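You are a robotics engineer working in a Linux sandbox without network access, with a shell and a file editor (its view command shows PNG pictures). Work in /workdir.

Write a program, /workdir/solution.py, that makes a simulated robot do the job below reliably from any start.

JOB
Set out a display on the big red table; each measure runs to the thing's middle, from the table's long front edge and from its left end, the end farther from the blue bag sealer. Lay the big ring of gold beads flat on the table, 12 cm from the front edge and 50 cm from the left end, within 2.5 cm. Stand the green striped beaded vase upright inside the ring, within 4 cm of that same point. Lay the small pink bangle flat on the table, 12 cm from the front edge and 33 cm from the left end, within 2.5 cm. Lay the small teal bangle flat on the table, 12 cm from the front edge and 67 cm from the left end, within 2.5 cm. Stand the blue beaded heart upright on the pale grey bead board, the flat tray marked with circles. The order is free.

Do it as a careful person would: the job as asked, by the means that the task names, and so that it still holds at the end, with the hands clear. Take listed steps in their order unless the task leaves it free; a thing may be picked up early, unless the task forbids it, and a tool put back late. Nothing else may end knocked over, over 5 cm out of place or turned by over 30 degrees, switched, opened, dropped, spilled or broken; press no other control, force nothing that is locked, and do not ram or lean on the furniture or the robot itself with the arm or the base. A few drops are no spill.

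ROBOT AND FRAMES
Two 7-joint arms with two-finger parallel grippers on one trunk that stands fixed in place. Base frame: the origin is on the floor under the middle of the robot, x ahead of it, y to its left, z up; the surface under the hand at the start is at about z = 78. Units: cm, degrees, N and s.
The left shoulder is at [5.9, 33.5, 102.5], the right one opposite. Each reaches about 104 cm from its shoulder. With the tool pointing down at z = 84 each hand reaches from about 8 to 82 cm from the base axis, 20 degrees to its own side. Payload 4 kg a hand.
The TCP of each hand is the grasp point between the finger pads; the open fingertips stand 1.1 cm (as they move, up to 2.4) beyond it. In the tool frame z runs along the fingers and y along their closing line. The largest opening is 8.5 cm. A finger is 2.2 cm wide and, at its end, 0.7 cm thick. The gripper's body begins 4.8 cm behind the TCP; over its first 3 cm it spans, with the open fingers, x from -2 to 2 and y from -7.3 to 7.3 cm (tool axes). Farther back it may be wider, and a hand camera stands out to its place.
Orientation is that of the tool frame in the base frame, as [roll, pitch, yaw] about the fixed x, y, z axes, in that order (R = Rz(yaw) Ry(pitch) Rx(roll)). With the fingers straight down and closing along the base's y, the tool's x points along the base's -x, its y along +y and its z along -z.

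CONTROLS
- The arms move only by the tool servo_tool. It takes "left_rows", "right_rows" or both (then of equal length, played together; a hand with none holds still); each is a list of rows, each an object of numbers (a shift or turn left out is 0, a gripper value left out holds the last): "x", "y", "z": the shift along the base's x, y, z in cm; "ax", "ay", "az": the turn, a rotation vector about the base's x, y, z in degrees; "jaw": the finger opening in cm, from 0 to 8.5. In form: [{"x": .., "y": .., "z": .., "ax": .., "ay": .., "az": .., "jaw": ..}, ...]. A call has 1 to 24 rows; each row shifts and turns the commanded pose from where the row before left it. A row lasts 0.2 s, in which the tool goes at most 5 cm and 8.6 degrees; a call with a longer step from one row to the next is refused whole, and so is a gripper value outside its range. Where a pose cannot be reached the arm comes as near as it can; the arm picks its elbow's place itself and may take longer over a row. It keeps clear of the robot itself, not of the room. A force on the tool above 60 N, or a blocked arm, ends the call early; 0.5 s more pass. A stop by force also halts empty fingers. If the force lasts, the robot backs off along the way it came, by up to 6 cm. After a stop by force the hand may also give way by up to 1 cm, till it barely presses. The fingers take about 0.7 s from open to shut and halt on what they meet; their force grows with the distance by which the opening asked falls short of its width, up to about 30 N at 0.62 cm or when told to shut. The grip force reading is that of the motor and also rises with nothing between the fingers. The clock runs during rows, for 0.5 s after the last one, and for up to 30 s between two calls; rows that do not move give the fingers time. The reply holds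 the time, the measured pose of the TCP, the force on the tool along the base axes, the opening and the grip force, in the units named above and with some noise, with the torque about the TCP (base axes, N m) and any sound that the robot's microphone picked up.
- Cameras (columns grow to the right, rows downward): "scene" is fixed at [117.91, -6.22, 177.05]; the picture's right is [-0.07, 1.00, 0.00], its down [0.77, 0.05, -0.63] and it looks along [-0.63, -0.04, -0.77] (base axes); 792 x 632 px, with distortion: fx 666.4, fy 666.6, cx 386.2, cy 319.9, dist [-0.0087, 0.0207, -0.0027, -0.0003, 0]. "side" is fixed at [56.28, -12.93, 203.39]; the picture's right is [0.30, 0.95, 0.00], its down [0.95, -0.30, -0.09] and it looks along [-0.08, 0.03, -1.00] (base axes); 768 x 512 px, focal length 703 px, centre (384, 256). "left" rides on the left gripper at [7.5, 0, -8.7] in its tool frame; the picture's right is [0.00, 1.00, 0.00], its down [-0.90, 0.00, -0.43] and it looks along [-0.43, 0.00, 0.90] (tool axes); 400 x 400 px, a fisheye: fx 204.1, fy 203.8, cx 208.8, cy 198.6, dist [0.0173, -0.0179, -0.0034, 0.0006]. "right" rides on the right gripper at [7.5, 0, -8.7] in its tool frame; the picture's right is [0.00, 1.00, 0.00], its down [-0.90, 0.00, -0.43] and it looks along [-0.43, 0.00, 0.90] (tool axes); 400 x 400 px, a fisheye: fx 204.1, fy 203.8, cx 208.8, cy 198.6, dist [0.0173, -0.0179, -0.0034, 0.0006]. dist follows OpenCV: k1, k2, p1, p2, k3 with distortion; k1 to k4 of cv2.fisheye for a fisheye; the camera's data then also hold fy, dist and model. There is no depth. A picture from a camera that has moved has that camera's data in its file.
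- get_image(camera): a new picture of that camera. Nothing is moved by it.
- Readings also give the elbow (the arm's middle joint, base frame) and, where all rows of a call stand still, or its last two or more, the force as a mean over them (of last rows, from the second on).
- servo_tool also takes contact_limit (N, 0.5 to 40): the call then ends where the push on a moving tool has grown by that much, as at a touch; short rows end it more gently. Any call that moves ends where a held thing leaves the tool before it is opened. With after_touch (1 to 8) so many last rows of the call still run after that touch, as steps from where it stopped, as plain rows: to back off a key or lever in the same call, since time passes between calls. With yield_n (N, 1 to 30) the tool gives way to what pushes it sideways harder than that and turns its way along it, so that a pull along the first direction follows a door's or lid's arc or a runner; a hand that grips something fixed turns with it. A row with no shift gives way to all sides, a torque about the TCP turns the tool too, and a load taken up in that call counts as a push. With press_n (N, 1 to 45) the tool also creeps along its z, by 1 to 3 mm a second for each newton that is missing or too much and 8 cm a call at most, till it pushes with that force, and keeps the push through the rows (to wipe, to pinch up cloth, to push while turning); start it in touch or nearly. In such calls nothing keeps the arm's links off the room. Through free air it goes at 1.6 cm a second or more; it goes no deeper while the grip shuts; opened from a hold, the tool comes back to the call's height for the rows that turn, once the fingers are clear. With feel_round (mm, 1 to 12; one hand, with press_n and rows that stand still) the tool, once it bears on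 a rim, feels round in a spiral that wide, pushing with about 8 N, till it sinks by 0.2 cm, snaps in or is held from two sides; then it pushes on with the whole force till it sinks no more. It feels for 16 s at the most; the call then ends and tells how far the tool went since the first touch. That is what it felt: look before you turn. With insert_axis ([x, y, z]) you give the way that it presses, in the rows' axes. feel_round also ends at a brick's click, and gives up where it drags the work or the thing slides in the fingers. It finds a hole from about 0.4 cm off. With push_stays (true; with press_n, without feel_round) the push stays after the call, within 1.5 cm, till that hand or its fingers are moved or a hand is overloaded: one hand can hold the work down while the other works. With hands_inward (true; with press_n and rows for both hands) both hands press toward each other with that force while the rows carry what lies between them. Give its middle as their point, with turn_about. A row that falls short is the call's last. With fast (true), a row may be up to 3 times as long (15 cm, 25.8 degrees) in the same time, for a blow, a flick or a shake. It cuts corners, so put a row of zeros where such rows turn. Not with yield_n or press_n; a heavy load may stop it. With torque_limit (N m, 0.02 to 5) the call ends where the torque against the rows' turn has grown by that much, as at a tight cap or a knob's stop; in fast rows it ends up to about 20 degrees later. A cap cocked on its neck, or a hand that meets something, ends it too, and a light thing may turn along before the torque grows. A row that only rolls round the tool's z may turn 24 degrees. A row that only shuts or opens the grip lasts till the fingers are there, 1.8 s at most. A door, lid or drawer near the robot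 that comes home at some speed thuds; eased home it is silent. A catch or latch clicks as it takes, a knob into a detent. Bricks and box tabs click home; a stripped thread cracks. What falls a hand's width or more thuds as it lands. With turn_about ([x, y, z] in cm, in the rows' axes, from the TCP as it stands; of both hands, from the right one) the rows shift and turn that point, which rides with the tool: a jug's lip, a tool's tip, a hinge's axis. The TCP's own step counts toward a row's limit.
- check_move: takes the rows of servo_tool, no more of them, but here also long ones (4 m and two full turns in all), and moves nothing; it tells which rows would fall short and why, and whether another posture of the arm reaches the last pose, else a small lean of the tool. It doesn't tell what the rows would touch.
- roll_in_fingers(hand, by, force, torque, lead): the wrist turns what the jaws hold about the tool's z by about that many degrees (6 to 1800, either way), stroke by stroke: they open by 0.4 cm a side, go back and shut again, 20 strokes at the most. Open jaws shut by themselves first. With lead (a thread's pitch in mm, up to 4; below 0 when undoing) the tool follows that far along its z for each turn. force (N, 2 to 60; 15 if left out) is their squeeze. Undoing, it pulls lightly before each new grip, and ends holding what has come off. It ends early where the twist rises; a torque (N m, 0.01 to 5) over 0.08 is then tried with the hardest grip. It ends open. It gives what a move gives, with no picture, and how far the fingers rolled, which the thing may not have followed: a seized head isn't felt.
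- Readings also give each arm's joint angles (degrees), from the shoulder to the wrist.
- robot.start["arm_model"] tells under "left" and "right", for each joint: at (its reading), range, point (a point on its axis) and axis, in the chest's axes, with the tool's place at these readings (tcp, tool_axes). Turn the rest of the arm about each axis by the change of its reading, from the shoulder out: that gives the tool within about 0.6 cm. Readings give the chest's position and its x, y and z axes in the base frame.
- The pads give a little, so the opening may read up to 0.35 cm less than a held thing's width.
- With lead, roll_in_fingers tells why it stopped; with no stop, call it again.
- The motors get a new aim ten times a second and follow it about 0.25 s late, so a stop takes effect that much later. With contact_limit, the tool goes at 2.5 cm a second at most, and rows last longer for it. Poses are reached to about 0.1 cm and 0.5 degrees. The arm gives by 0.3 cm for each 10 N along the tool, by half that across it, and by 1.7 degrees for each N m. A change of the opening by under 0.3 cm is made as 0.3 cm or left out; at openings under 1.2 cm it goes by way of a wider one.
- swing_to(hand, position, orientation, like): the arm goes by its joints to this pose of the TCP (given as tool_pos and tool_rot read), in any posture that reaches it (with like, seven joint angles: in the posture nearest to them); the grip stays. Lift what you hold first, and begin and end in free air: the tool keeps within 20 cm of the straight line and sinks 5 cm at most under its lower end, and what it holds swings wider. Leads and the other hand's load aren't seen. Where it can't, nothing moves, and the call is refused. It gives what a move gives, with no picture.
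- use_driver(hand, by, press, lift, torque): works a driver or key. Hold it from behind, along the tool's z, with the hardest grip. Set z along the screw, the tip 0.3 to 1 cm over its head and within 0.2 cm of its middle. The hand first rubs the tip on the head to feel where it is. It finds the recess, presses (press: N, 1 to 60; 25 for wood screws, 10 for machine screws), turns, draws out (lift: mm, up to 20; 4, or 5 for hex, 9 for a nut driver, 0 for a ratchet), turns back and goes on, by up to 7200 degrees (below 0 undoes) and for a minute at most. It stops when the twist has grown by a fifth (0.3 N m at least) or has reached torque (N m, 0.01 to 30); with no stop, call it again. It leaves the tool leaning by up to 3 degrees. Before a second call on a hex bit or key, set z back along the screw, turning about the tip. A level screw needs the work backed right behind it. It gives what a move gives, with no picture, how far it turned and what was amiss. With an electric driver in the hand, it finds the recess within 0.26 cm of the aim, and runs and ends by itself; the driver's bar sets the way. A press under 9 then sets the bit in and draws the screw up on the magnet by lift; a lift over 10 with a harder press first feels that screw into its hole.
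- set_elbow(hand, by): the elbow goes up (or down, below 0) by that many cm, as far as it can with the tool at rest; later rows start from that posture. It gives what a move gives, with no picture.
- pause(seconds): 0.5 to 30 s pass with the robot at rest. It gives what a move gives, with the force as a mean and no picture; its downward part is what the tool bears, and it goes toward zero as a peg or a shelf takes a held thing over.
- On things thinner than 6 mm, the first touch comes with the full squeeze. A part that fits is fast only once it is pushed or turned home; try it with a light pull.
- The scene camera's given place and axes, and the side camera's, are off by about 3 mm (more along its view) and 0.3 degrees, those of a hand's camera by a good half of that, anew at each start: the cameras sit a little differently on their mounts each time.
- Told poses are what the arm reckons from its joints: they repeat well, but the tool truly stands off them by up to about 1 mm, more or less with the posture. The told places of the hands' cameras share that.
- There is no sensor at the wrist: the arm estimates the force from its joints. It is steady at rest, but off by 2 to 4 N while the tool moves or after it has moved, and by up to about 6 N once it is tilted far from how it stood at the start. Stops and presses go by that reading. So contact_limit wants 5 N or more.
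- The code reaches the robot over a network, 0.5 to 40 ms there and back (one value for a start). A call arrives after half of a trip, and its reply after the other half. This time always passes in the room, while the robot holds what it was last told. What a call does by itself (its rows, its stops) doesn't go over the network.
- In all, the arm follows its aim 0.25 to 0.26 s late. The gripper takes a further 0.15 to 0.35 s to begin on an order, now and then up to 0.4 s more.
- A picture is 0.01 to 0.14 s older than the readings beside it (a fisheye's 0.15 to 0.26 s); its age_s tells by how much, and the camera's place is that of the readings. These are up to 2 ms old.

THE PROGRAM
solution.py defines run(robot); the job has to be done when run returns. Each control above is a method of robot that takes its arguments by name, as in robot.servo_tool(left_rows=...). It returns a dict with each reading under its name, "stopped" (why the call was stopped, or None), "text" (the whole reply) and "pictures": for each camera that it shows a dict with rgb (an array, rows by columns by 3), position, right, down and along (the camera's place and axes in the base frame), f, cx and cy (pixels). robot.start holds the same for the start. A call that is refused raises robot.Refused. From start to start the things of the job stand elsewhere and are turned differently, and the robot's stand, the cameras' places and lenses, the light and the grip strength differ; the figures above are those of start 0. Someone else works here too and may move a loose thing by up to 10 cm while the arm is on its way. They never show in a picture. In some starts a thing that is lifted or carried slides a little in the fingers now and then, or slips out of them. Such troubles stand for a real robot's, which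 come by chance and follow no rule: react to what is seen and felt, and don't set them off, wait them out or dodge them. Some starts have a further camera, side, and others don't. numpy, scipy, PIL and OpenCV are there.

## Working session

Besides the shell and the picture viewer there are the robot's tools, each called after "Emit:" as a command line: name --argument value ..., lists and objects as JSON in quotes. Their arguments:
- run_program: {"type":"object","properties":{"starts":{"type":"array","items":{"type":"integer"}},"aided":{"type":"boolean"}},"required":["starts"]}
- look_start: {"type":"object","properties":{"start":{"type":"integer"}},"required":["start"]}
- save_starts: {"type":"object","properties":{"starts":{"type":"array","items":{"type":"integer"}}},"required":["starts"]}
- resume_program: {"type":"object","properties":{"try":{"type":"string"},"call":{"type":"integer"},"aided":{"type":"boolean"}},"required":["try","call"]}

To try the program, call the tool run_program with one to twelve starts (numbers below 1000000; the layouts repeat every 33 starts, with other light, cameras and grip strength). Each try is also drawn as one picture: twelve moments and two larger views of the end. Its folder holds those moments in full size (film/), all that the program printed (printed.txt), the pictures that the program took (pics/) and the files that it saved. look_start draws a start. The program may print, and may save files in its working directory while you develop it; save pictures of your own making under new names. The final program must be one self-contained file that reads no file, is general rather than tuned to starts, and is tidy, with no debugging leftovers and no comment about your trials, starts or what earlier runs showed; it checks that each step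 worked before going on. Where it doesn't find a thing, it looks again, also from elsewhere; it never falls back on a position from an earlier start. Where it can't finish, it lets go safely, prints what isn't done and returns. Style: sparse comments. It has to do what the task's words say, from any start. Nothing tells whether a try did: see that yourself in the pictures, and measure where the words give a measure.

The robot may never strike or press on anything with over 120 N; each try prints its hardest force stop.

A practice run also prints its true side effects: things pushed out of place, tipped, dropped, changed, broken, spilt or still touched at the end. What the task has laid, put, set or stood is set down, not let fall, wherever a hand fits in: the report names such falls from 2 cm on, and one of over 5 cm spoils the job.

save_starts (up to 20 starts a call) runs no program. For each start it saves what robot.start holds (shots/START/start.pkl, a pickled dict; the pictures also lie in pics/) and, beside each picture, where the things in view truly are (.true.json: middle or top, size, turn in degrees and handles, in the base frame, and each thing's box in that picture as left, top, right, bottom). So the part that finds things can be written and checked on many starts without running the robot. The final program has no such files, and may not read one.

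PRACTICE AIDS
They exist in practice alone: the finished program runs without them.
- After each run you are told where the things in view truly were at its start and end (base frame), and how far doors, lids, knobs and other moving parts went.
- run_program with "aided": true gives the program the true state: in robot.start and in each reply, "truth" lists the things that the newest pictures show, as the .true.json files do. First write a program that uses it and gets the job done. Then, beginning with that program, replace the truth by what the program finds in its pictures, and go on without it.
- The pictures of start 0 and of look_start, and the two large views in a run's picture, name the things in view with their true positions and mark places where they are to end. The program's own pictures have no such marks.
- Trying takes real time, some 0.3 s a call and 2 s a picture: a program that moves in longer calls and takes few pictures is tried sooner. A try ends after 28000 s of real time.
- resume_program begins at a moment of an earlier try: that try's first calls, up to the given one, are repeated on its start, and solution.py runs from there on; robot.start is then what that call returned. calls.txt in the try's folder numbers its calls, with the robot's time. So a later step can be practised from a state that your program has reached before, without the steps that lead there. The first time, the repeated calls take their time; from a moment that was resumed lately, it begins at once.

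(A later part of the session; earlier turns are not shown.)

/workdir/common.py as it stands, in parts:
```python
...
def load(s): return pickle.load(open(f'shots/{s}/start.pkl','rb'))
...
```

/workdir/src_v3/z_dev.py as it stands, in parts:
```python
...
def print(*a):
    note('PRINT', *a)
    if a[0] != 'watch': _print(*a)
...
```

Emit:
run_program --starts '[71,80,72,81,82,83,84,85,86,87,88,89]' --aided true

```text
start 71: the program ran to its end; ended at 303 s after 202 calls; force stops 0; side effects: none; picture: runs/032_start71/film.png
truly, at the start (base frame, cm): bead ring middle [44.2, -9.6, 79.0], turned 54.0 degrees; threading table front edge top [47.5, -9.0, 78.0], turned -90.0 degrees; striped beaded vase middle [45.5, -37.6, 93.4], turned -169.0 degrees; bead bangle middle [75.0, 2.0, 79.1], turned -90.0 degrees; bead bangle middle [75.5, -8.0, 79.1], turned -90.0 degrees; beaded heart middle [43.0, 40.0, 83.4], turned -162.0 degrees; bead board top [75.0, -3.0, 78.5], turned -90.0 degrees; jar lid middle [72.0, -26.5, 87.4], turned -90.0 degrees; beaded duck middle [67.9, 23.5, 81.7], turned -110.0 degrees; bead cup middle [72.0, 32.0, 81.8], turned -90.0 degrees; thread spool middle [72.0, 16.0, 80.2], turned -90.0 degrees
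truly, at the end (base frame, cm): bead ring middle [46.9, 6.0, 79.0], turned 66.0 degrees; threading table front edge top [47.5, -9.0, 78.0], turned -90.0 degrees; striped beaded vase middle [47.0, 5.8, 93.4], turned -153.0 degrees; bead bangle middle [47.1, 23.1, 78.6], turned -61.0 degrees; bead bangle middle [46.9, -11.0, 78.6], turned -116.0 degrees; beaded heart middle [72.9, -0.5, 83.9], turned 153.0 degrees; bead board top [74.6, -3.7, 78.5], turned -88.0 degrees; jar lid middle [72.0, -26.5, 87.4], turned -90.0 degrees; bag sealer time dial middle [67.1, -38.5, 83.2], turned to 0.0 degrees (shut 0.0, open 180.0); beaded duck middle [67.9, 23.5, 81.7], turned -110.0 degrees
truly, parts that move: bag sealer time dial turns from 0 (shut) to 180 (open) degrees: 0 at the start, 0 to 0 on the way, 0 at the end; bead gauge power switch turns from -28 (shut) to 28 (open) degrees: -28 at the start, -28 to -28 on the way, -28 at the end; counting scale tare button slides from 0 (shut) to 2 (open) mm: -0 at the start, -0 to -0 on the way, -0 at the end; bead spinner power switch turns from -28 (shut) to 28 (open) degrees: -28 at the start, -28 to -28 on the way, -28 at the end; bag sealer power switch turns from -28 (shut) to 28 (open) degrees: -28 at the start, -28 to -28 on the way, -28 at the end; bag sealer arm turns from -13 (shut) to 0 (open) degrees: -13 at the start, -13 to -13 on the way, -13 at the end
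The display is set out.

start 80: the program ran to its end; ended at 297 s after 196 calls; force stops 0; side effects: none; picture: runs/032_start80/film.png
truly, at the start (base frame, cm): bead ring middle [58.0, -15.9, 79.0], turned -15.0 degrees; threading table front edge top [52.5, -4.0, 78.0], turned -90.0 degrees; striped beaded vase middle [52.4, -57.7, 93.4], turned 151.0 degrees; bead bangle middle [75.2, 5.0, 79.1], turned -90.0 degrees; bead bangle middle [75.7, -5.0, 79.1], turned -90.0 degrees; beaded heart middle [47.0, 43.8, 83.4], turned 179.0 degrees; bead board top [75.2, 0.0, 78.5], turned -90.0 degrees; jar lid middle [72.2, -23.5, 87.4], turned -90.0 degrees; screw-top jar middle [72.2, -23.5, 82.9], turned -90.0 degrees; bag sealer time dial middle [72.1, -33.5, 83.2], turned to 0.0 degrees (shut 0.0, open 180.0); beaded pen pot middle [77.2, -17.0, 82.3], turned -90.0 degrees; bead board middle [75.2, 0.0, 78.6], turned -90.0 degrees
truly, at the end (base frame, cm): bead ring middle [52.2, 10.5, 79.0], turned 10.0 degrees; threading table front edge top [52.5, -4.0, 78.0], turned -90.0 degrees; striped beaded vase middle [52.2, 10.3, 93.4], turned -139.0 degrees; bead bangle middle [52.2, 27.8, 78.6], turned -57.0 degrees; bead bangle middle [52.2, -6.5, 78.6], turned -80.0 degrees; beaded heart middle [75.4, -0.1, 83.9], turned 154.0 degrees; bead board top [75.4, 0.1, 78.5], turned -91.0 degrees; jar lid middle [72.2, -23.5, 87.4], turned -90.0 degrees; beaded duck middle [68.1, 26.5, 81.7], turned -110.0 degrees; bag sealer time dial middle [72.1, -33.5, 83.2], turned to 0.0 degrees (shut 0.0, open 180.0)
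truly, parts that move: bag sealer time dial turns from 0 (shut) to 180 (open) degrees: 0 at the start, 0 to 0 on the way, 0 at the end; bag sealer power switch turns from -28 (shut) to 28 (open) degrees: -28 at the start, -28 to -28 on the way, -28 at the end; counting scale tare button slides from 0 (shut) to 2 (open) mm: -0 at the start, -0 to -0 on the way, -0 at the end; bag sealer arm turns from -13 (shut) to 0 (open) degrees: -13 at the start, -13 to -13 on the way, -13 at the end
The display is set out.

start 72: the program ran to its end; ended at 316 s after 201 calls; force stops 0; side effects: none; picture: runs/032_start72/film.png
truly, at the start (base frame, cm): bead ring middle [45.8, -20.5, 79.0], turned 91.0 degrees; threading table front edge top [52.5, -14.0, 78.0], turned -90.0 degrees; striped beaded vase middle [54.7, -39.5, 93.4], turned 31.0 degrees; bead bangle middle [82.9, -5.0, 79.1], turned -90.0 degrees; bead bangle middle [83.4, -15.0, 79.1], turned -90.0 degrees; beaded heart middle [64.3, 28.3, 83.4], turned 175.0 degrees; bead board top [82.9, -10.0, 78.5], turned -90.0 degrees
truly, at the end (base frame, cm): bead ring middle [51.9, 1.6, 79.0], turned 110.0 degrees; threading table front edge top [52.5, -14.0, 78.0], turned -90.0 degrees; striped beaded vase middle [52.4, 1.5, 93.4], turned 74.0 degrees; bead bangle middle [52.1, 18.5, 78.6], turned -1.0 degrees; bead bangle middle [52.2, -15.4, 78.6], turned -150.0 degrees; beaded heart middle [81.6, -9.0, 83.9], turned 151.0 degrees; bead board top [82.4, -9.1, 78.5], turned -90.0 degrees
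truly, parts that move: bag sealer time dial turns from 0 (shut) to 180 (open) degrees: 0 at the start, 0 to 0 on the way, 0 at the end; bead spinner power switch turns from -28 (shut) to 28 (open) degrees: -28 at the start, -28 to -28 on the way, -28 at the end; bead gauge power switch turns from -28 (shut) to 28 (open) degrees: -28 at the start, -28 to -28 on the way, -28 at the end; counting scale tare button slides from 0 (shut) to 2 (open) mm: -0 at the start, -0 to -0 on the way, -0 at the end; bag sealer power switch turns from -28 (shut) to 28 (open) degrees: -28 at the start, -28 to -28 on the way, -28 at the end; bag sealer arm turns from -13 (shut) to 0 (open) degrees: -13 at the start, -13 to -13 on the way, -13 at the end
The display is set out.

start 81: the program ran to its end; ended at 314 s after 207 calls; force stops 0; side effects: none; picture: runs/032_start81/film.png
truly, at the start (base frame, cm): bead ring middle [54.0, -7.7, 79.0], turned 175.0 degrees; threading table front edge top [47.5, -9.0, 78.0], turned -90.0 degrees; striped beaded vase middle [42.8, -58.8, 93.4], turned 21.0 degrees; bead bangle middle [72.3, 0.0, 79.1], turned -90.0 degrees; bead bangle middle [72.8, -10.0, 79.1], turned -90.0 degrees; beaded heart middle [58.7, 46.3, 83.4], turned 136.0 degrees; bead board top [72.3, -5.0, 78.5], turned -90.0 degrees; jar lid middle [69.3, -28.5, 87.4], turned -90.0 degrees
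truly, at the end (base frame, cm): bead ring middle [46.7, 6.3, 79.0], turned -176.0 degrees; threading table front edge top [47.5, -9.0, 78.0], turned -90.0 degrees; striped beaded vase middle [47.1, 6.0, 93.4], turned 99.0 degrees; bead bangle middle [47.1, 23.4, 78.6], turned -71.0 degrees; bead bangle middle [47.1, -10.4, 78.6], turned -102.0 degrees; beaded heart middle [72.1, -4.7, 83.9], turned 150.0 degrees; bead board top [72.3, -5.0, 78.5], turned -90.0 degrees; jar lid middle [69.3, -28.5, 87.4], turned -90.0 degrees; bag sealer time dial middle [67.1, -38.5, 83.2], turned to 0.0 degrees (shut 0.0, open 180.0); screw-top jar middle [69.3, -28.5, 82.9], turned -90.0 degrees; beaded duck middle [65.2, 21.6, 81.7], turned -110.0 degrees; bead cup middle [69.3, 30.0, 81.8], turned -90.0 degrees
truly, parts that move: bag sealer time dial turns from 0 (shut) to 180 (open) degrees: 0 at the start, 0 to 0 on the way, 0 at the end; counting scale tare button slides from 0 (shut) to 2 (open) mm: -0 at the start, -0 to -0 on the way, -0 at the end; bead spinner power switch turns from -28 (shut) to 28 (open) degrees: -28 at the start, -28 to -28 on the way, -28 at the end; bead gauge power switch turns from -28 (shut) to 28 (open) degrees: -28 at the start, -28 to -28 on the way, -28 at the end; bag sealer power switch turns from -28 (shut) to 28 (open) degrees: -28 at the start, -28 to -28 on the way, -28 at the end; bag sealer arm turns from -13 (shut) to 0 (open) degrees: -13 at the start, -13 to -13 on the way, -13 at the end
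The display is set out.

start 82: the program ran to its end; ended at 310 s after 202 calls; force stops 0; side effects: none; picture: runs/032_start82/film.png
truly, at the start (base frame, cm): bead ring middle [52.8, -13.2, 79.0], turned 38.0 degrees; threading table front edge top [52.5, -9.0, 78.0], turned -90.0 degrees; striped beaded vase middle [51.4, -51.8, 93.4], turned 26.0 degrees; bead bangle middle [76.5, 0.0, 79.1], turned -90.0 degrees; bead bangle middle [77.0, -10.0, 79.1], turned -90.0 degrees; beaded heart middle [56.3, 43.8, 83.4], turned -176.0 degrees; bead board top [76.5, -5.0, 78.5], turned -90.0 degrees; beaded duck middle [69.4, 21.6, 81.7], turned -110.0 degrees; thread spool middle [73.5, 14.0, 80.2], turned -90.0 degrees; bead cup middle [73.5, 30.0, 81.8], turned -90.0 degrees
truly, at the end (base frame, cm): bead ring middle [51.9, 6.2, 79.0], turned 60.0 degrees; threading table front edge top [52.5, -9.0, 78.0], turned -90.0 degrees; striped beaded vase middle [51.8, 6.6, 93.4], turned 89.0 degrees; bead bangle middle [52.1, 23.2, 78.6], turned -71.0 degrees; bead bangle middle [51.9, -10.8, 78.6], turned -89.0 degrees; beaded heart middle [76.6, -4.0, 83.9], turned 152.0 degrees; bead board top [76.7, -4.0, 78.5], turned -92.0 degrees; jar lid middle [73.5, -28.5, 87.4], turned -90.0 degrees
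truly, parts that move: bag sealer power switch turns from -28 (shut) to 28 (open) degrees: -28 at the start, -28 to -28 on the way, -28 at the end; bag sealer time dial turns from 0 (shut) to 180 (open) degrees: 0 at the start, 0 to 0 on the way, 0 at the end; counting scale tare button slides from 0 (shut) to 2 (open) mm: -0 at the start, -0 to -0 on the way, -0 at the end; bead spinner power switch turns from -28 (shut) to 28 (open) degrees: -28 at the start, -28 to -28 on the way, -28 at the end; bead gauge power switch turns from -28 (shut) to 28 (open) degrees: -28 at the start, -28 to -28 on the way, -28 at the end; bag sealer arm turns from -13 (shut) to 0 (open) degrees: -13 at the start, -13 to -13 on the way, -13 at the end
The display is set out.

start 83: the program ran to its end; ended at 338 s after 223 calls; force stops 0; side effects: none; picture: runs/032_start83/film.png
truly, at the start (base frame, cm): bead ring middle [48.6, -14.1, 79.0], turned 140.0 degrees; threading table front edge top [52.5, -14.0, 78.0], turned -90.0 degrees; striped beaded vase middle [52.4, -68.0, 93.4], turned 80.0 degrees; bead bangle middle [77.2, -5.0, 79.1], turned -90.0 degrees; bead bangle middle [77.7, -15.0, 79.1], turned -90.0 degrees; beaded heart middle [47.3, 32.9, 83.4], turned -126.0 degrees; bead board top [77.2, -10.0, 78.5], turned -90.0 degrees; jar lid middle [74.2, -33.5, 87.4], turned -90.0 degrees; screw-top jar middle [74.2, -33.5, 82.9], turned -90.0 degrees; bag sealer time dial middle [72.1, -43.5, 83.2], turned to 0.0 degrees (shut 0.0, open 180.0); beaded duck middle [70.1, 16.5, 81.7], turned -110.0 degrees; beaded pen pot middle [79.2, -27.0, 82.3], turned -90.0 degrees; thread spool middle [74.2, 9.0, 80.2], turned -90.0 degrees
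truly, at the end (base frame, cm): bead ring middle [51.8, 0.9, 79.0], turned 153.0 degrees; threading table front edge top [52.5, -14.0, 78.0], turned -90.0 degrees; striped beaded vase middle [52.0, 1.5, 93.4], turned 154.0 degrees; bead bangle middle [51.9, 17.9, 78.6], turned -96.0 degrees; bead bangle middle [52.0, -15.9, 78.6], turned -80.0 degrees; beaded heart middle [77.1, -9.9, 83.9], turned -161.0 degrees; bead board top [77.2, -10.0, 78.5], turned -90.0 degrees; jar lid middle [74.2, -33.5, 87.4], turned -90.0 degrees
truly, parts that move: bag sealer time dial turns from 0 (shut) to 180 (open) degrees: 0 at the start, 0 to 0 on the way, 0 at the end; bag sealer power switch turns from -28 (shut) to 28 (open) degrees: -28 at the start, -28 to -28 on the way, -28 at the end; counting scale tare button slides from 0 (shut) to 2 (open) mm: -0 at the start, -0 to -0 on the way, -0 at the end; bead spinner power switch turns from -28 (shut) to 28 (open) degrees: -28 at the start, -28 to -28 on the way, -28 at the end; bag sealer arm turns from -13 (shut) to 0 (open) degrees: -13 at the start, -13 to -13 on the way, -13 at the end
the pink slipped
The display is set out.

start 84: the program ran to its end; ended at 325 s after 207 calls; force stops 0; side effects: none; picture: runs/032_start84/film.png
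truly, at the start (base frame, cm): bead ring middle [43.6, -22.4, 79.0], turned 68.0 degrees; threading table front edge top [47.5, -9.0, 78.0], turned -90.0 degrees; striped beaded vase middle [51.3, -49.9, 93.4], turned -129.0 degrees; bead bangle middle [77.4, 0.0, 79.1], turned -90.0 degrees; bead bangle middle [77.9, -10.0, 79.1], turned -90.0 degrees; beaded heart middle [59.1, 42.0, 83.4], turned -27.0 degrees; bead board top [77.4, -5.0, 78.5], turned -90.0 degrees; jar lid middle [74.4, -28.5, 87.4], turned -90.0 degrees; beaded duck middle [70.3, 21.5, 81.7], turned -110.0 degrees
truly, at the end (base frame, cm): bead ring middle [47.1, 6.2, 79.0], turned 83.0 degrees; threading table front edge top [47.5, -9.0, 78.0], turned -90.0 degrees; striped beaded vase middle [47.3, 6.2, 93.4], turned -66.0 degrees; bead bangle middle [47.3, 23.1, 78.6], turned -38.0 degrees; bead bangle middle [47.0, -10.9, 78.6], turned -83.0 degrees; beaded heart middle [77.5, -4.5, 83.9], turned -28.0 degrees; bead board top [77.4, -5.0, 78.5], turned -90.0 degrees; jar lid middle [74.4, -28.5, 87.4], turned -90.0 degrees; bag sealer time dial middle [67.1, -38.5, 83.2], turned to 0.0 degrees (shut 0.0, open 180.0)
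truly, parts that move: bag sealer time dial turns from 0 (shut) to 180 (open) degrees: 0 at the start, 0 to 0 on the way, 0 at the end; bag sealer power switch turns from -28 (shut) to 28 (open) degrees: -28 at the start, -28 to -28 on the way, -28 at the end; bag sealer arm turns from -13 (shut) to 0 (open) degrees: -13 at the start, -13 to -13 on the way, -13 at the end; bead gauge power switch turns from -28 (shut) to 28 (open) degrees: -28 at the start, -28 to -28 on the way, -28 at the end; bead spinner power switch turns from -28 (shut) to 28 (open) degrees: -28 at the start, -28 to -28 on the way, -28 at the end; counting scale tare button slides from 0 (shut) to 2 (open) mm: -0 at the start, -0 to -0 on the way, -0 at the end
The display is set out.

start 85: the program ran to its end; ended at 306 s after 202 calls; force stops 0; side effects: none; picture: runs/032_start85/film.png
truly, at the start (base frame, cm): bead ring middle [42.8, -20.2, 79.0], turned -98.0 degrees; threading table front edge top [47.5, -9.0, 78.0], turned -90.0 degrees; striped beaded vase middle [58.3, -40.4, 93.4], turned 94.0 degrees; bead bangle middle [75.0, 4.0, 79.1], turned -90.0 degrees; bead bangle middle [75.5, -6.0, 79.1], turned -90.0 degrees; beaded heart middle [54.2, 35.2, 83.4], turned -146.0 degrees; bead board top [75.0, -1.0, 78.5], turned -90.0 degrees; beaded duck middle [67.9, 25.5, 81.7], turned -110.0 degrees
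truly, at the end (base frame, cm): bead ring middle [47.2, 5.9, 79.0], turned -88.0 degrees; threading table front edge top [47.5, -9.0, 78.0], turned -90.0 degrees; striped beaded vase middle [47.3, 6.1, 93.4], turned 144.0 degrees; bead bangle middle [47.1, 22.8, 78.6], turned -26.0 degrees; bead bangle middle [47.1, -11.0, 78.6], turned -93.0 degrees; beaded heart middle [75.2, -0.3, 83.9], turned 154.0 degrees; bead board top [75.5, -0.6, 78.5], turned -90.0 degrees; jar lid middle [72.0, -24.5, 87.4], turned -90.0 degrees; bag sealer time dial middle [67.1, -38.5, 83.2], turned to 0.0 degrees (shut 0.0, open 180.0); beaded duck middle [67.9, 25.5, 81.7], turned -110.0 degrees
truly, parts that move: bag sealer time dial turns from 0 (shut) to 180 (open) degrees: 0 at the start, 0 to 0 on the way, 0 at the end; bag sealer power switch turns from -28 (shut) to 28 (open) degrees: -28 at the start, -28 to -28 on the way, -28 at the end; bead gauge power switch turns from -28 (shut) to 28 (open) degrees: -28 at the start, -28 to -28 on the way, -28 at the end; counting scale tare button slides from 0 (shut) to 2 (open) mm: -0 at the start, -0 to -0 on the way, -0 at the end; bead spinner power switch turns from -28 (shut) to 28 (open) degrees: -28 at the start, -28 to -28 on the way, -28 at the end; bag sealer arm turns from -13 (shut) to 0 (open) degrees: -13 at the start, -13 to -13 on the way, -13 at the end
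The display is set out.

start 86: the program ran to its end; ended at 311 s after 199 calls; force stops 0; side effects: none; picture: runs/032_start86/film.png
truly, at the start (base frame, cm): bead ring middle [62.0, -14.8, 79.0], turned -165.0 degrees; threading table front edge top [52.5, -9.0, 78.0], turned -90.0 degrees; striped beaded vase middle [55.4, -56.5, 93.4], turned 43.0 degrees; bead bangle middle [80.0, 2.1, 79.1], turned -90.0 degrees; bead bangle middle [80.5, -7.9, 79.1], turned -90.0 degrees; beaded heart middle [58.0, 35.3, 83.4], turned -77.0 degrees; bead board top [80.0, -2.9, 78.5], turned -90.0 degrees; beaded duck middle [72.9, 23.7, 81.7], turned -110.0 degrees; jar lid middle [77.0, -26.4, 87.4], turned -90.0 degrees
truly, at the end (base frame, cm): bead ring middle [52.4, 6.1, 79.0], turned -140.0 degrees; threading table front edge top [52.5, -9.0, 78.0], turned -90.0 degrees; striped beaded vase middle [52.6, 6.6, 93.4], turned 114.0 degrees; bead bangle middle [52.0, 23.3, 78.6], turned -33.0 degrees; bead bangle middle [52.0, -10.3, 78.6], turned -89.0 degrees; beaded heart middle [79.8, -1.9, 83.9], turned -26.0 degrees; bead board top [80.1, -2.2, 78.5], turned -91.0 degrees; jar lid middle [77.0, -26.4, 87.4], turned -90.0 degrees
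truly, parts that move: bag sealer power switch turns from -28 (shut) to 28 (open) degrees: -28 at the start, -28 to -28 on the way, -28 at the end; bag sealer time dial turns from 0 (shut) to 180 (open) degrees: 0 at the start, 0 to 0 on the way, 0 at the end; bag sealer arm turns from -13 (shut) to 0 (open) degrees: -13 at the start, -13 to -13 on the way, -13 at the end; bead gauge power switch turns from -28 (shut) to 28 (open) degrees: -28 at the start, -28 to -28 on the way, -28 at the end; counting scale tare button slides from 0 (shut) to 2 (open) mm: -0 at the start, -0 to -0 on the way, -0 at the end; bead spinner power switch turns from -28 (shut) to 28 (open) degrees: -28 at the start, -28 to -28 on the way, -28 at the end
The display is set out.

start 87: the program ran to its end; ended at 321 s after 207 calls; force stops 0; side effects: none; picture: runs/032_start87/film.png
truly, at the start (base frame, cm): bead ring middle [46.1, -10.9, 79.0], turned -87.0 degrees; threading table front edge top [47.5, -9.0, 78.0], turned -90.0 degrees; striped beaded vase middle [53.8, -57.2, 93.4], turned 22.0 degrees; bead bangle middle [69.9, 0.0, 79.1], turned -90.0 degrees; bead bangle middle [70.4, -10.0, 79.1], turned -90.0 degrees; beaded heart middle [45.2, 44.9, 83.4], turned -86.0 degrees; bead board top [69.9, -5.0, 78.5], turned -90.0 degrees; beaded duck middle [62.8, 21.5, 81.7], turned -110.0 degrees; thread spool middle [66.9, 14.0, 80.2], turned -90.0 degrees; jar lid middle [66.9, -28.5, 87.4], turned -90.0 degrees; bead cup middle [66.9, 30.0, 81.8], turned -90.0 degrees; screw-top jar middle [66.9, -28.5, 82.9], turned -90.0 degrees; bead cup middle [68.9, 39.0, 81.8], turned -90.0 degrees; bag sealer time dial middle [67.1, -38.5, 83.2],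 turned to 0.0 degrees (shut 0.0, open 180.0); beaded pen pot middle [71.9, -22.0, 82.3], turned -90.0 degrees; beading needle middle [76.9, 18.5, 78.9], turned -90.0 degrees
truly, at the end (base frame, cm): bead ring middle [47.0, 6.1, 79.0], turned -74.0 degrees; threading table front edge top [47.5, -9.0, 78.0], turned -90.0 degrees; striped beaded vase middle [47.2, 6.1, 93.4], turned 77.0 degrees; bead bangle middle [47.0, 23.1, 78.6], turned -73.0 degrees; bead bangle middle [47.0, -11.1, 78.6], turned -82.0 degrees; beaded heart middle [70.2, -4.5, 83.9], turned -30.0 degrees; bead board top [70.3, -4.7, 78.5], turned -92.0 degrees; jar lid middle [66.9, -28.5, 87.4], turned -90.0 degrees; bag sealer time dial middle [67.1, -38.5, 83.2], turned to 0.0 degrees (shut 0.0, open 180.0); screw-top jar middle [66.9, -28.5, 82.9], turned -90.0 degrees; beaded duck middle [62.8, 21.5, 81.7], turned -110.0 degrees; bead cup middle [66.9, 30.0, 81.8], turned -90.0 degrees
truly, parts that move: bag sealer time dial turns from 0 (shut) to 180 (open) degrees: 0 at the start, 0 to 0 on the way, 0 at the end; bag sealer power switch turns from -28 (shut) to 28 (open) degrees: -28 at the start, -28 to -28 on the way, -28 at the end; counting scale tare button slides from 0 (shut) to 2 (open) mm: -0 at the start, -0 to -0 on the way, -0 at the end; bead spinner power switch turns from -28 (shut) to 28 (open) degrees: -28 at the start, -28 to -28 on the way, -28 at the end; bag sealer arm turns from -13 (shut) to 0 (open) degrees: -13 at the start, -13 to -13 on the way, -13 at the end
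The display is set out.

start 88: the program ran to its end; ended at 316 s after 203 calls; force stops 0; side effects: none; picture: runs/032_start88/film.png
truly, at the start (base frame, cm): bead ring middle [50.0, -28.4, 79.0], turned -119.0 degrees; threading table front edge top [47.5, -14.0, 78.0], turned -90.0 degrees; striped beaded vase middle [50.1, -70.8, 93.4], turned 1.0 degrees; bead bangle middle [70.4, -5.0, 79.1], turned -90.0 degrees; bead bangle middle [70.9, -15.0, 79.1], turned -90.0 degrees; beaded heart middle [56.5, 41.4, 83.4], turned 146.0 degrees; bead board top [70.4, -10.0, 78.5], turned -90.0 degrees; beaded duck middle [63.3, 16.5, 81.7], turned -110.0 degrees; thread spool middle [67.4, 9.0, 80.2], turned -90.0 degrees; bead cup middle [67.4, 25.0, 81.8], turned -90.0 degrees; jar lid middle [67.4, -33.5, 87.4], turned -90.0 degrees; bead cup middle [69.4, 34.0, 81.8], turned -90.0 degrees; beading needle middle [77.4, 13.5, 78.9], turned -90.0 degrees; screw-top jar middle [67.4, -33.5, 82.9], turned -90.0 degrees
truly, at the end (base frame, cm): bead ring middle [47.3, 0.9, 79.0], turned -82.0 degrees; threading table front edge top [47.5, -14.0, 78.0], turned -90.0 degrees; striped beaded vase middle [47.2, 1.2, 93.4], turned 81.0 degrees; bead bangle middle [47.0, 18.4, 78.6], turned -72.0 degrees; bead bangle middle [47.2, -15.6, 78.6], turned -110.0 degrees; beaded heart middle [70.4, -9.9, 83.9], turned 146.0 degrees; bead board top [70.3, -10.0, 78.5], turned -90.0 degrees; jar lid middle [67.4, -33.5, 87.4], turned -90.0 degrees; screw-top jar middle [67.4, -33.5, 82.9], turned -90.0 degrees; bag sealer time dial middle [67.1, -43.5, 83.2], turned to 0.0 degrees (shut 0.0, open 180.0); bead cup middle [67.4, 25.0, 81.8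], turned -90.0 degrees; beaded duck middle [63.3, 16.5, 81.7], turned -110.0 degrees; bead cup middle [69.4, 34.0, 81.8], turned -90.0 degrees
truly, parts that move: bag sealer time dial turns from 0 (shut) to 180 (open) degrees: 0 at the start, 0 to 0 on the way, 0 at the end; bag sealer power switch turns from -28 (shut) to 28 (open) degrees: -28 at the start, -28 to -28 on the way, -28 at the end; bag sealer arm turns from -13 (shut) to 0 (open) degrees: -13 at the start, -13 to -13 on the way, -13 at the end; counting scale tare button slides from 0 (shut) to 2 (open) mm: -0 at the start, -0 to -0 on the way, -0 at the end; bead spinner power switch turns from -28 (shut) to 28 (open) degrees: -28 at the start, -28 to -28 on the way, -28 at the end
The display is set out.

start 89: the program ran to its end; ended at 320 s after 200 calls; force stops 0; side effects: none; picture: runs/032_start89/film.png
truly, at the start (base frame, cm): bead ring middle [57.0, -30.8, 79.0], turned 149.0 degrees; threading table front edge top [47.5, -14.0, 78.0], turned -90.0 degrees; striped beaded vase middle [56.4, -59.6, 93.4], turned -164.0 degrees; bead bangle middle [78.2, -5.0, 79.1], turned -90.0 degrees; bead bangle middle [78.7, -15.0, 79.1], turned -90.0 degrees; beaded heart middle [58.7, 39.5, 83.4], turned -32.0 degrees; bead board top [78.2, -10.0, 78.5], turned -90.0 degrees; bag sealer time dial middle [67.1, -43.5, 83.2], turned to 0.0 degrees (shut 0.0, open 180.0); jar lid middle [75.2, -33.5, 87.4], turned -90.0 degrees; beaded duck middle [71.1, 16.5, 81.7], turned -110.0 degrees; thread spool middle [75.2, 9.0, 80.2], turned -90.0 degrees; screw-top jar middle [75.2, -33.5, 82.9], turned -90.0 degrees; bead cup middle [75.2, 25.0, 81.8], turned -90.0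 degrees; beaded pen pot middle [80.2, -27.0, 82.3], turned -90.0 degrees
truly, at the end (base frame, cm): bead ring middle [47.1, 1.3, 79.0], turned 150.0 degrees; threading table front edge top [47.5, -14.0, 78.0], turned -90.0 degrees; striped beaded vase middle [46.9, 1.9, 93.4], turned -97.0 degrees; bead bangle middle [47.1, 18.3, 78.6], turned -91.0 degrees; bead bangle middle [47.0, -15.5, 78.6], turned -148.0 degrees; beaded heart middle [77.6, -9.8, 83.9], turned -31.0 degrees; bead board top [78.2, -10.0, 78.5], turned -90.0 degrees; jar lid middle [75.2, -33.5, 87.4], turned -90.0 degrees; bag sealer time dial middle [67.1, -43.5, 83.2], turned to 0.0 degrees (shut 0.0, open 180.0)
truly, parts that move: bag sealer time dial turns from 0 (shut) to 180 (open) degrees: 0 at the start, 0 to 0 on the way, 0 at the end; bag sealer power switch turns from -28 (shut) to 28 (open) degrees: -28 at the start, -28 to -28 on the way, -28 at the end; bag sealer arm turns from -13 (shut) to 0 (open) degrees: -13 at the start, -13 to -13 on the way, -13 at the end; bead gauge power switch turns from -28 (shut) to 28 (open) degrees: -28 at the start, -28 to -28 on the way, -28 at the end; bead gauge thumb lever turns from 0 (shut) to 17 (open) degrees: -0 at the start, -0 to -0 on the way, -0 at the end; bead spinner power switch turns from -28 (shut) to 28 (open) degrees: -28 at the start, -28 to -28 on the way, -28 at the end; counting scale tare button slides from 0 (shut) to 2 (open) mm: -0 at the start, -0 to -0 on the way, -0 at the end
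The display is set out.
```

```bash
cd /workdir && python3 events.py runs/032_* | grep -v "^==" | cut -c1-190 | head -40; cat > t38.py <<'EOF'
import pickle,glob,sys,numpy as np
from scipy.spatial.transform import Rotation as Rot
rows=[]
for d in sorted(glob.glob(sys.argv[1])):
    C=[c for c in pickle.load(open(d+'/calls.pkl','rb')) if c[0]!='plan']
    for z,a,b,c in zip(C,C[1:],C[2:],C[3:]):
        h=b[1]
        if b[0]=='take' and a[2][h+'_opening']>3 and a[2][h+'_opening']<3.6 and b[2][h+'_opening']<2:
            R=Rot.from_euler('xyz',b[2][h+'_tool_rot'],degrees=True).as_matrix(); t=np.degrees(np.arctan2(R[2,0],-R[2,2]))
            bd=lambda s:[np.array(x['top']) for x in s['truth'] if x['name']=='bead board' and 'top' in x]
            m=np.linalg.norm(bd(b[2])[0]-bd(z[2])[0]) if bd(b[2]) and bd(z[2]) else -1
            low=a[2][h+'_tool_pos'][2]-2.37*np.cos(np.radians(t))-1.1*np.sin(np.radians(t))-78.5
            rows.append((d[-2:],h[0],t,low,a[2][h+'_contact_force'][2],b[2][h+'_contact_force'][2],b[2][h+'_tool_pos'][2]-a[2][h+'_tool_pos'][2],b[2][h+'_opening'],c[2][h+'_opening'],m))
for r in sorted(rows,key=lambda r:r[3]): print('%s %s tilt %2.0f low %5.2f F %4.1f %4.1f rise %5.2f o %.2f %.2f board %.1f'%r)
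EOF
python3 t38.py 'runs/032_*'
```

```text
15 51.1 put>follow l bead ring [44.3 -9.3 82. ] -> [46.8  6.  81.7] yaw 52.0 66.0 tilt 0 4 tcp [48.8 -5.5 83.4] [50.3 10.8 83.5] o 1.96 rel [-0.1  0.   0.4]
16 53.5 put l bead ring [46.8  6.  81.7] -> [46.9  6.  79.1] yaw 66.0 66.0 tilt 4 1 tcp [50.3 10.8 83.5] [50.4 10.8 80.5] o 1.96 rel [-0.   0.  -0.3]
48 134.0 put>follow l teal [75.6 -8.2 82.1] -> [ 46.9 -10.9  81.5] yaw -87.0 -116.0 tilt 0 4 tcp [76.1 -4.8 84.2] [49.  -8.2 83.6] o 1.21 rel [-0. -0.  0.]
50 137.7 put>release l teal [ 46.9 -11.   78.8] -> [ 46.9 -11.   78.6] yaw -116.0 -116.0 tilt 3 0 tcp [49.  -8.3 80.9] [49.  -8.2 80.7] o 3.4 rel [0.1 0.  0.1]
30 83.8 take r bead board top [ 82.9 -10.   78.5] -> [82.5 -9.3 78.5] yaw -90.0 -90.0 tilt None None tcp [80.6 -2.3 81.1] [80.7 -2.3 81.2] o 1.22 rel [-0.  -0.8  0.1]
30 83.8 take r teal [ 83.4 -15.   79.1] -> [ 82.9 -14.2  79.1] yaw -90.0 -90.0 tilt 0 0 tcp [80.6 -2.3 81.1] [80.7 -2.3 81.2] o 1.22 rel [-0.  -1.   0.1]
35 99.7 put>release r pink [52.  18.6 78.7] -> [52.1 18.5 78.6] yaw -1.0 -1.0 tilt 2 0 tcp [49.4 16.4 80.7] [49.4 16.4 80.7] o 3.38 rel [-0.2  0.   0. ]
44 121.2 take r teal [75.8 -5.  79.1] -> [76.  -4.4 79.4] yaw -91.0 -87.0 tilt 0 4 tcp [74.3 -1.6 81.1] [74.3 -1.5 81.4] o 1.22 rel [ 0.3 -0.4  0. ]
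49 133.3 put>release r teal [52.2 -6.5 78.9] -> [52.2 -6.5 78.6] yaw -80.0 -80.0 tilt 5 0 tcp [50.2 -3.8 80.9] [50.2 -3.8 80.9] o 3.38 rel [-0.1 -0.   0.2]
14 48.5 take l bead ring [54.  -7.7 79. ] -> [54.3 -7.3 79. ] yaw 175.0 176.0 tilt 0 0 tcp [ 50.5 -12.   80.3] [ 50.5 -12.1  80.4] o 1.96 rel [-0.1 -0.5  0.1]
30 84.8 take l pink [72.3  0.  79.1] -> [72.8 -0.1 79.1] yaw -90.0 -96.0 tilt 0 0 tcp [70.3 -2.5 81.2] [70.3 -2.5 81.2] o 1.2 rel [ 0.4 -0.2  0.1]
28 90.8 take l bead board top [76.5 -5.  78.5] -> [77.  -4.6 78.5] yaw -90.0 -92.0 tilt None None tcp [74.2 -2.5 81.1] [74.2 -2.6 81.2] o 1.22 rel [ 0.1 -0.7  0.2]
44 129.9 take r bead board top [77.  -4.6 78.5] -> [76.7 -4.  78.5] yaw -92.0 -92.0 tilt None None tcp [75.5 -7.  81.1] [75.5 -6.9 81.2] o 1.25 rel [-0.  -0.7  0.1]
30 89.3 put>follow r pink [77.2 -5.  82.1] -> [64.3  6.3 81.3] yaw -89.0 -89.0 tilt 0 13 tcp [74.9 -2.5 84.1] [62.1  8.8 83.9] o 1.18 rel [-0.7 -0.   0.4]
32 94.9 put r pink [51.7 17.7 81. ] -> [51.9 18.1 78.6] yaw -81.0 -81.0 tilt 13 0 tcp [49.2 19.9 83.6] [49.4 20.1 81.5] o 0.0 rel [ 0.1 -0.1  0.3]
33 96.8 let_go>release r pink [51.9 18.1 78.6] -> [50.7 19.1 78.6] yaw -81.0 -81.0 tilt 0 0 tcp [49.4 20.1 81.5] [49.3 20.1 81.5] o 3.4 rel [-0.  -1.6 -0. ]
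63 165.7 put>release r teal [ 52.  -15.9  78.7] -> [ 52.  -15.9  78.6] yaw -80.0 -80.0 tilt 2 0 tcp [ 50.3 -13.   80.7] [ 50.3 -13.   80.6] o 3.4 rel [ 0.1 -0.  -0. ]
29 92.1 take r pink [77.4  0.  79.1] -> [77.7  0.6 79.1] yaw -90.0 -79.0 tilt 0 1 tcp [75.1  2.9 81.2] [75.1  2.9 81.2] o 1.19 rel [ 0.5 -0.3  0.3]
46 137.6 take r teal [ 77.9 -10.   79.1] -> [78.2 -9.5 79.2] yaw -90.0 -82.0 tilt 0 1 tcp [76.7 -6.5 81.1] [76.7 -6.5 81.1] o 1.33 rel [ 0.5 -0.4  0.1]
29 84.3 take l bead board top [75.  -1.  78.5] -> [75.4 -0.6 78.5] yaw -90.0 -91.0 tilt None None tcp [72.9  1.2 81.1] [72.9  1.2 81.2] o 1.24 rel [ 0.1 -0.6  0.1]
29 84.3 take l pink [75.   4.  79.1] -> [75.3  3.6 79.1] yaw -90.0 -96.0 tilt 0 0 tcp [72.9  1.2 81.1] [72.9  1.2 81.2] o 1.24 rel [0.4 0.1 0.2]
29 84.3 take l teal [75.5 -6.  79.1] -> [75.9 -5.5 79.1] yaw -90.0 -91.0 tilt 0 0 tcp [72.9  1.2 81.1] [72.9  1.2 81.2] o 1.24 rel [ 0.  -0.7  0.1]
46 126.4 take r bead board top [80.3 -2.7 78.5] -> [80.1 -2.2 78.5] yaw -91.0 -91.0 tilt None None tcp [78.8 -5.  81.2] [78.8 -5.  81.2] o 1.2 rel [ 0.  -0.5  0.1]
46 126.4 take r teal [80.7 -7.7 79.1] -> [81.1 -7.5 79.2] yaw -91.0 -86.0 tilt 0 1 tcp [78.8 -5.  81.2] [78.8 -5.  81.2] o 1.2 rel [0.4 0.1 0.1]
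50 137.9 put>release r teal [ 52.  -10.3  78.7] -> [ 52.  -10.3  78.6] yaw -90.0 -89.0 tilt 2 0 tcp [49.9 -7.5 80.7] [49.9 -7.5 80.7] o 3.44 rel [-0.  -0.   0.1]
31 92.8 take l pink [69.9  0.  79.1] -> [70.2 -0.5 79.1] yaw -90.0 -99.0 tilt 0 0 tcp [67.6 -2.8 81.1] [67.6 -2.9 81.1] o 1.2 rel [0.5 0.2 0.2]
50 139.5 put>follow r teal [70.8 -9.7 82.1] -> [ 47.  -11.1  81.5] yaw -92.0 -83.0 tilt 0 3 tcp [69.5 -6.6 84.1] [45.2 -8.3 83.6] o 1.2 rel [ 0.  -0.1  0.1]
52 143.3 put>release r teal [ 47.  -11.1  78.7] -> [ 47.  -11.1  78.6] yaw -83.0 -82.0 tilt 2 0 tcp [45.3 -8.2 80.7] [45.2 -8.2 80.5] o 3.44 rel [ 0.1 -0.  -0. ]
71 189.9 put>follow l beaded heart [47.8 37.4 86.4] -> [48.9 33.5 86.2] yaw -79.0 -74.0 tilt 0 5 tcp [47.7 37.7 88.7] [48.8 33.8 88.7] o 5.31 rel [-0.1  0.1  0.2]
85 214.2 put>release l beaded heart [70.4 -4.2 84.1] -> [70.2 -4.5 84. ] yaw -30.0 -30.0 tilt 5 0 tcp [70.  -4.1 86.6] [69.8 -4.1 86.6] o 6.0 rel [-0.   0.3  0.1]
100 269.7 put>follow r striped beaded vase [ 54.  -57.4  96.8] -> [ 53.  -57.9  97.9] yaw 22.0 6.0 tilt 0 0 tcp [ 53.9 -57.4 107.1] [ 53.9 -57.4 108.5] o 6.59 rel [-0.2 -0.  -1.1]
29 80.8 take r bead board top [ 70.4 -10.   78.5] -> [69.9 -9.2 78.5] yaw -90.0 -90.0 tilt None None tcp [68.3 -2.3 81. ] [68.3 -2.3 81.1] o 1.41 rel [-0.  -1.   0.1]
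29 80.8 take r teal [ 70.9 -15.   79.1] -> [ 70.3 -14.1  79.1] yaw -90.0 -90.0 tilt 0 0 tcp [68.3 -2.3 81. ] [68.3 -2.3 81.1] o 1.41 rel [-0.1 -1.2  0.1]
47 125.6 take r bead board top [69.8 -9.2 78.5] -> [ 70.3 -10.   78.5] yaw -90.0 -90.0 tilt None None tcp [ 68.5 -11.2  80.9] [ 68.5 -11.2  81. ] o 1.41 rel [0.  1.  0.1]
46 128.3 take r teal [ 78.7 -15.   79.1] -> [ 79.2 -14.9  79.1] yaw -90.0 -84.0 tilt 0 0 tcp [ 77.2 -12.2  81.1] [ 77.2 -12.2  81.1] o 1.2 rel [0.4 0.1 0.1]
83 l tilt -0 low -0.50 F  0.7  1.2 rise  0.02 o 1.26 1.26 board 0.0
86 l tilt 28 low -0.05 F  0.4  2.4 rise  0.08 o 1.24 1.24 board 0.4
72 r tilt 28 low -0.04 F  0.1 -0.1 rise  0.09 o 1.22 1.22 board 0.8
83 r tilt 16 low -0.01 F  2.1  2.3 rise  0.02 o 1.41 1.41 board 0.0
88 r tilt  0 low -0.00 F  1.0  3.1 rise  0.12 o 1.41 1.41 board 0.9
84 r tilt 20 low -0.00 F  0.7  0.7 rise  0.02 o 1.33 1.33 board 0.0
85 l tilt 17 low  0.01 F -0.6  0.7 rise  0.08 o 1.24 1.24 board 0.6
88 r tilt  8 low  0.01 F  1.2  3.2 rise  0.10 o 1.41 1.41 board 0.9
82 r tilt 16 low  0.01 F -0.3  1.7 rise  0.08 o 1.25 1.25 board 0.7
71 l tilt 16 low  0.01 F -0.1  1.7 rise  0.08 o 1.40 1.40 board 0.4
71 l tilt 28 low  0.01 F  0.6  2.0 rise  0.05 o 1.21 1.21 board 0.4
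83 r tilt 20 low  0.02 F  2.1  1.9 rise  0.01 o 1.33 1.33 board 0.0
82 l tilt 24 low  0.02 F  1.4  1.4 rise  0.12 o 1.22 1.22 board 0.6
72 r tilt 24 low  0.02 F -0.9 -1.4 rise  0.04 o 1.19 1.19 board 0.2
80 l tilt 16 low  0.02 F -1.5 -1.0 rise  0.04 o 1.37 1.37 board 0.2
87 l tilt 12 low  0.02 F -0.9 -0.1 rise  0.07 o 1.20 1.20 board 0.4
85 r tilt 16 low  0.03 F  0.2  2.3 rise  0.08 o 1.36 1.36 board 0.0
80 r tilt 20 low  0.04 F -1.2  0.6 rise  0.23 o 1.22 1.22 board 0.1
87 r tilt  9 low  0.05 F -1.0 -0.1 rise  0.00 o 1.20 1.20 board 0.2
86 r tilt 24 low  0.06 F  1.4  2.8 rise  0.07 o 1.20 1.20 board 0.5
89 r tilt 16 low  0.06 F -1.3 -1.4 rise -0.01 o 1.20 1.20 board 0.0
84 r tilt 24 low  0.08 F  1.1  1.5 rise  0.03 o 1.19 1.19 board 0.0
81 l tilt 16 low  0.08 F  0.4  0.5 rise  0.00 o 1.20 1.20 board 0.0
89 r tilt 28 low  0.08 F -3.5 -3.2 rise  0.02 o 1.20 1.20 board 0.0
81 r tilt  8 low  0.09 F -2.2 -1.9 rise  0.02 o 1.37 1.37 board 0.0
```

```bash
cd /workdir; ls; cat build.sh; wc -l src/*; grep -n "fingertips_at" src/*.py
```

```text
aided_explore.py
build.sh
chk.py
common.py
events.py
exp
exp.sh
fitshape.py
kin.py
pics
runs
shots
solution.py
src
src_old
src_v2
src_v3
start0
summ.py
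t1.py
t10.py
t11.py
t12.py
t13.py
t14.py
t15.py
t16.py
t17.py
t18.py
t19.py
t2.py
t20.py
t21.py
t22.py
t23.py
t24.py
t25.py
t26.py
t27.py
t28.py
t29.py
t3.py
t30.py
t31.py
t32.py
t33.py
t34.py
t35.py
t36.py
t37.py
t38.py
t4.py
t5.py
t6.py
t7.py
t8.py
t9.py
tv.py
v
#!/bin/bash
cd /workdir
if [ "$1" = final ]; then cat src/a_head.py src/b_vision.py src/c_arm.py src/d_job.py > solution.py; else cat src/a_head.py src/b_vision.py src/c_arm.py src/d_job.py src/z_dev.py > solution.py; fi
python -c "import solution" && wc -l solution.py
  163 src/a_head.py
  304 src/b_vision.py
  187 src/c_arm.py
  542 src/d_job.py
   47 src/z_dev.py
 1243 total
src/d_job.py:112:def fingertips_at(point, heading, tilt, width):
src/d_job.py:125:            poses.append(fingertips_at(ground(bead), heading, tilt, HOOPS[name].bead))
src/d_job.py:133:            poses.append(fingertips_at(ground(placed((1.5 + tilt / 50) * UP, place)), heading, tilt, 6.5))
```

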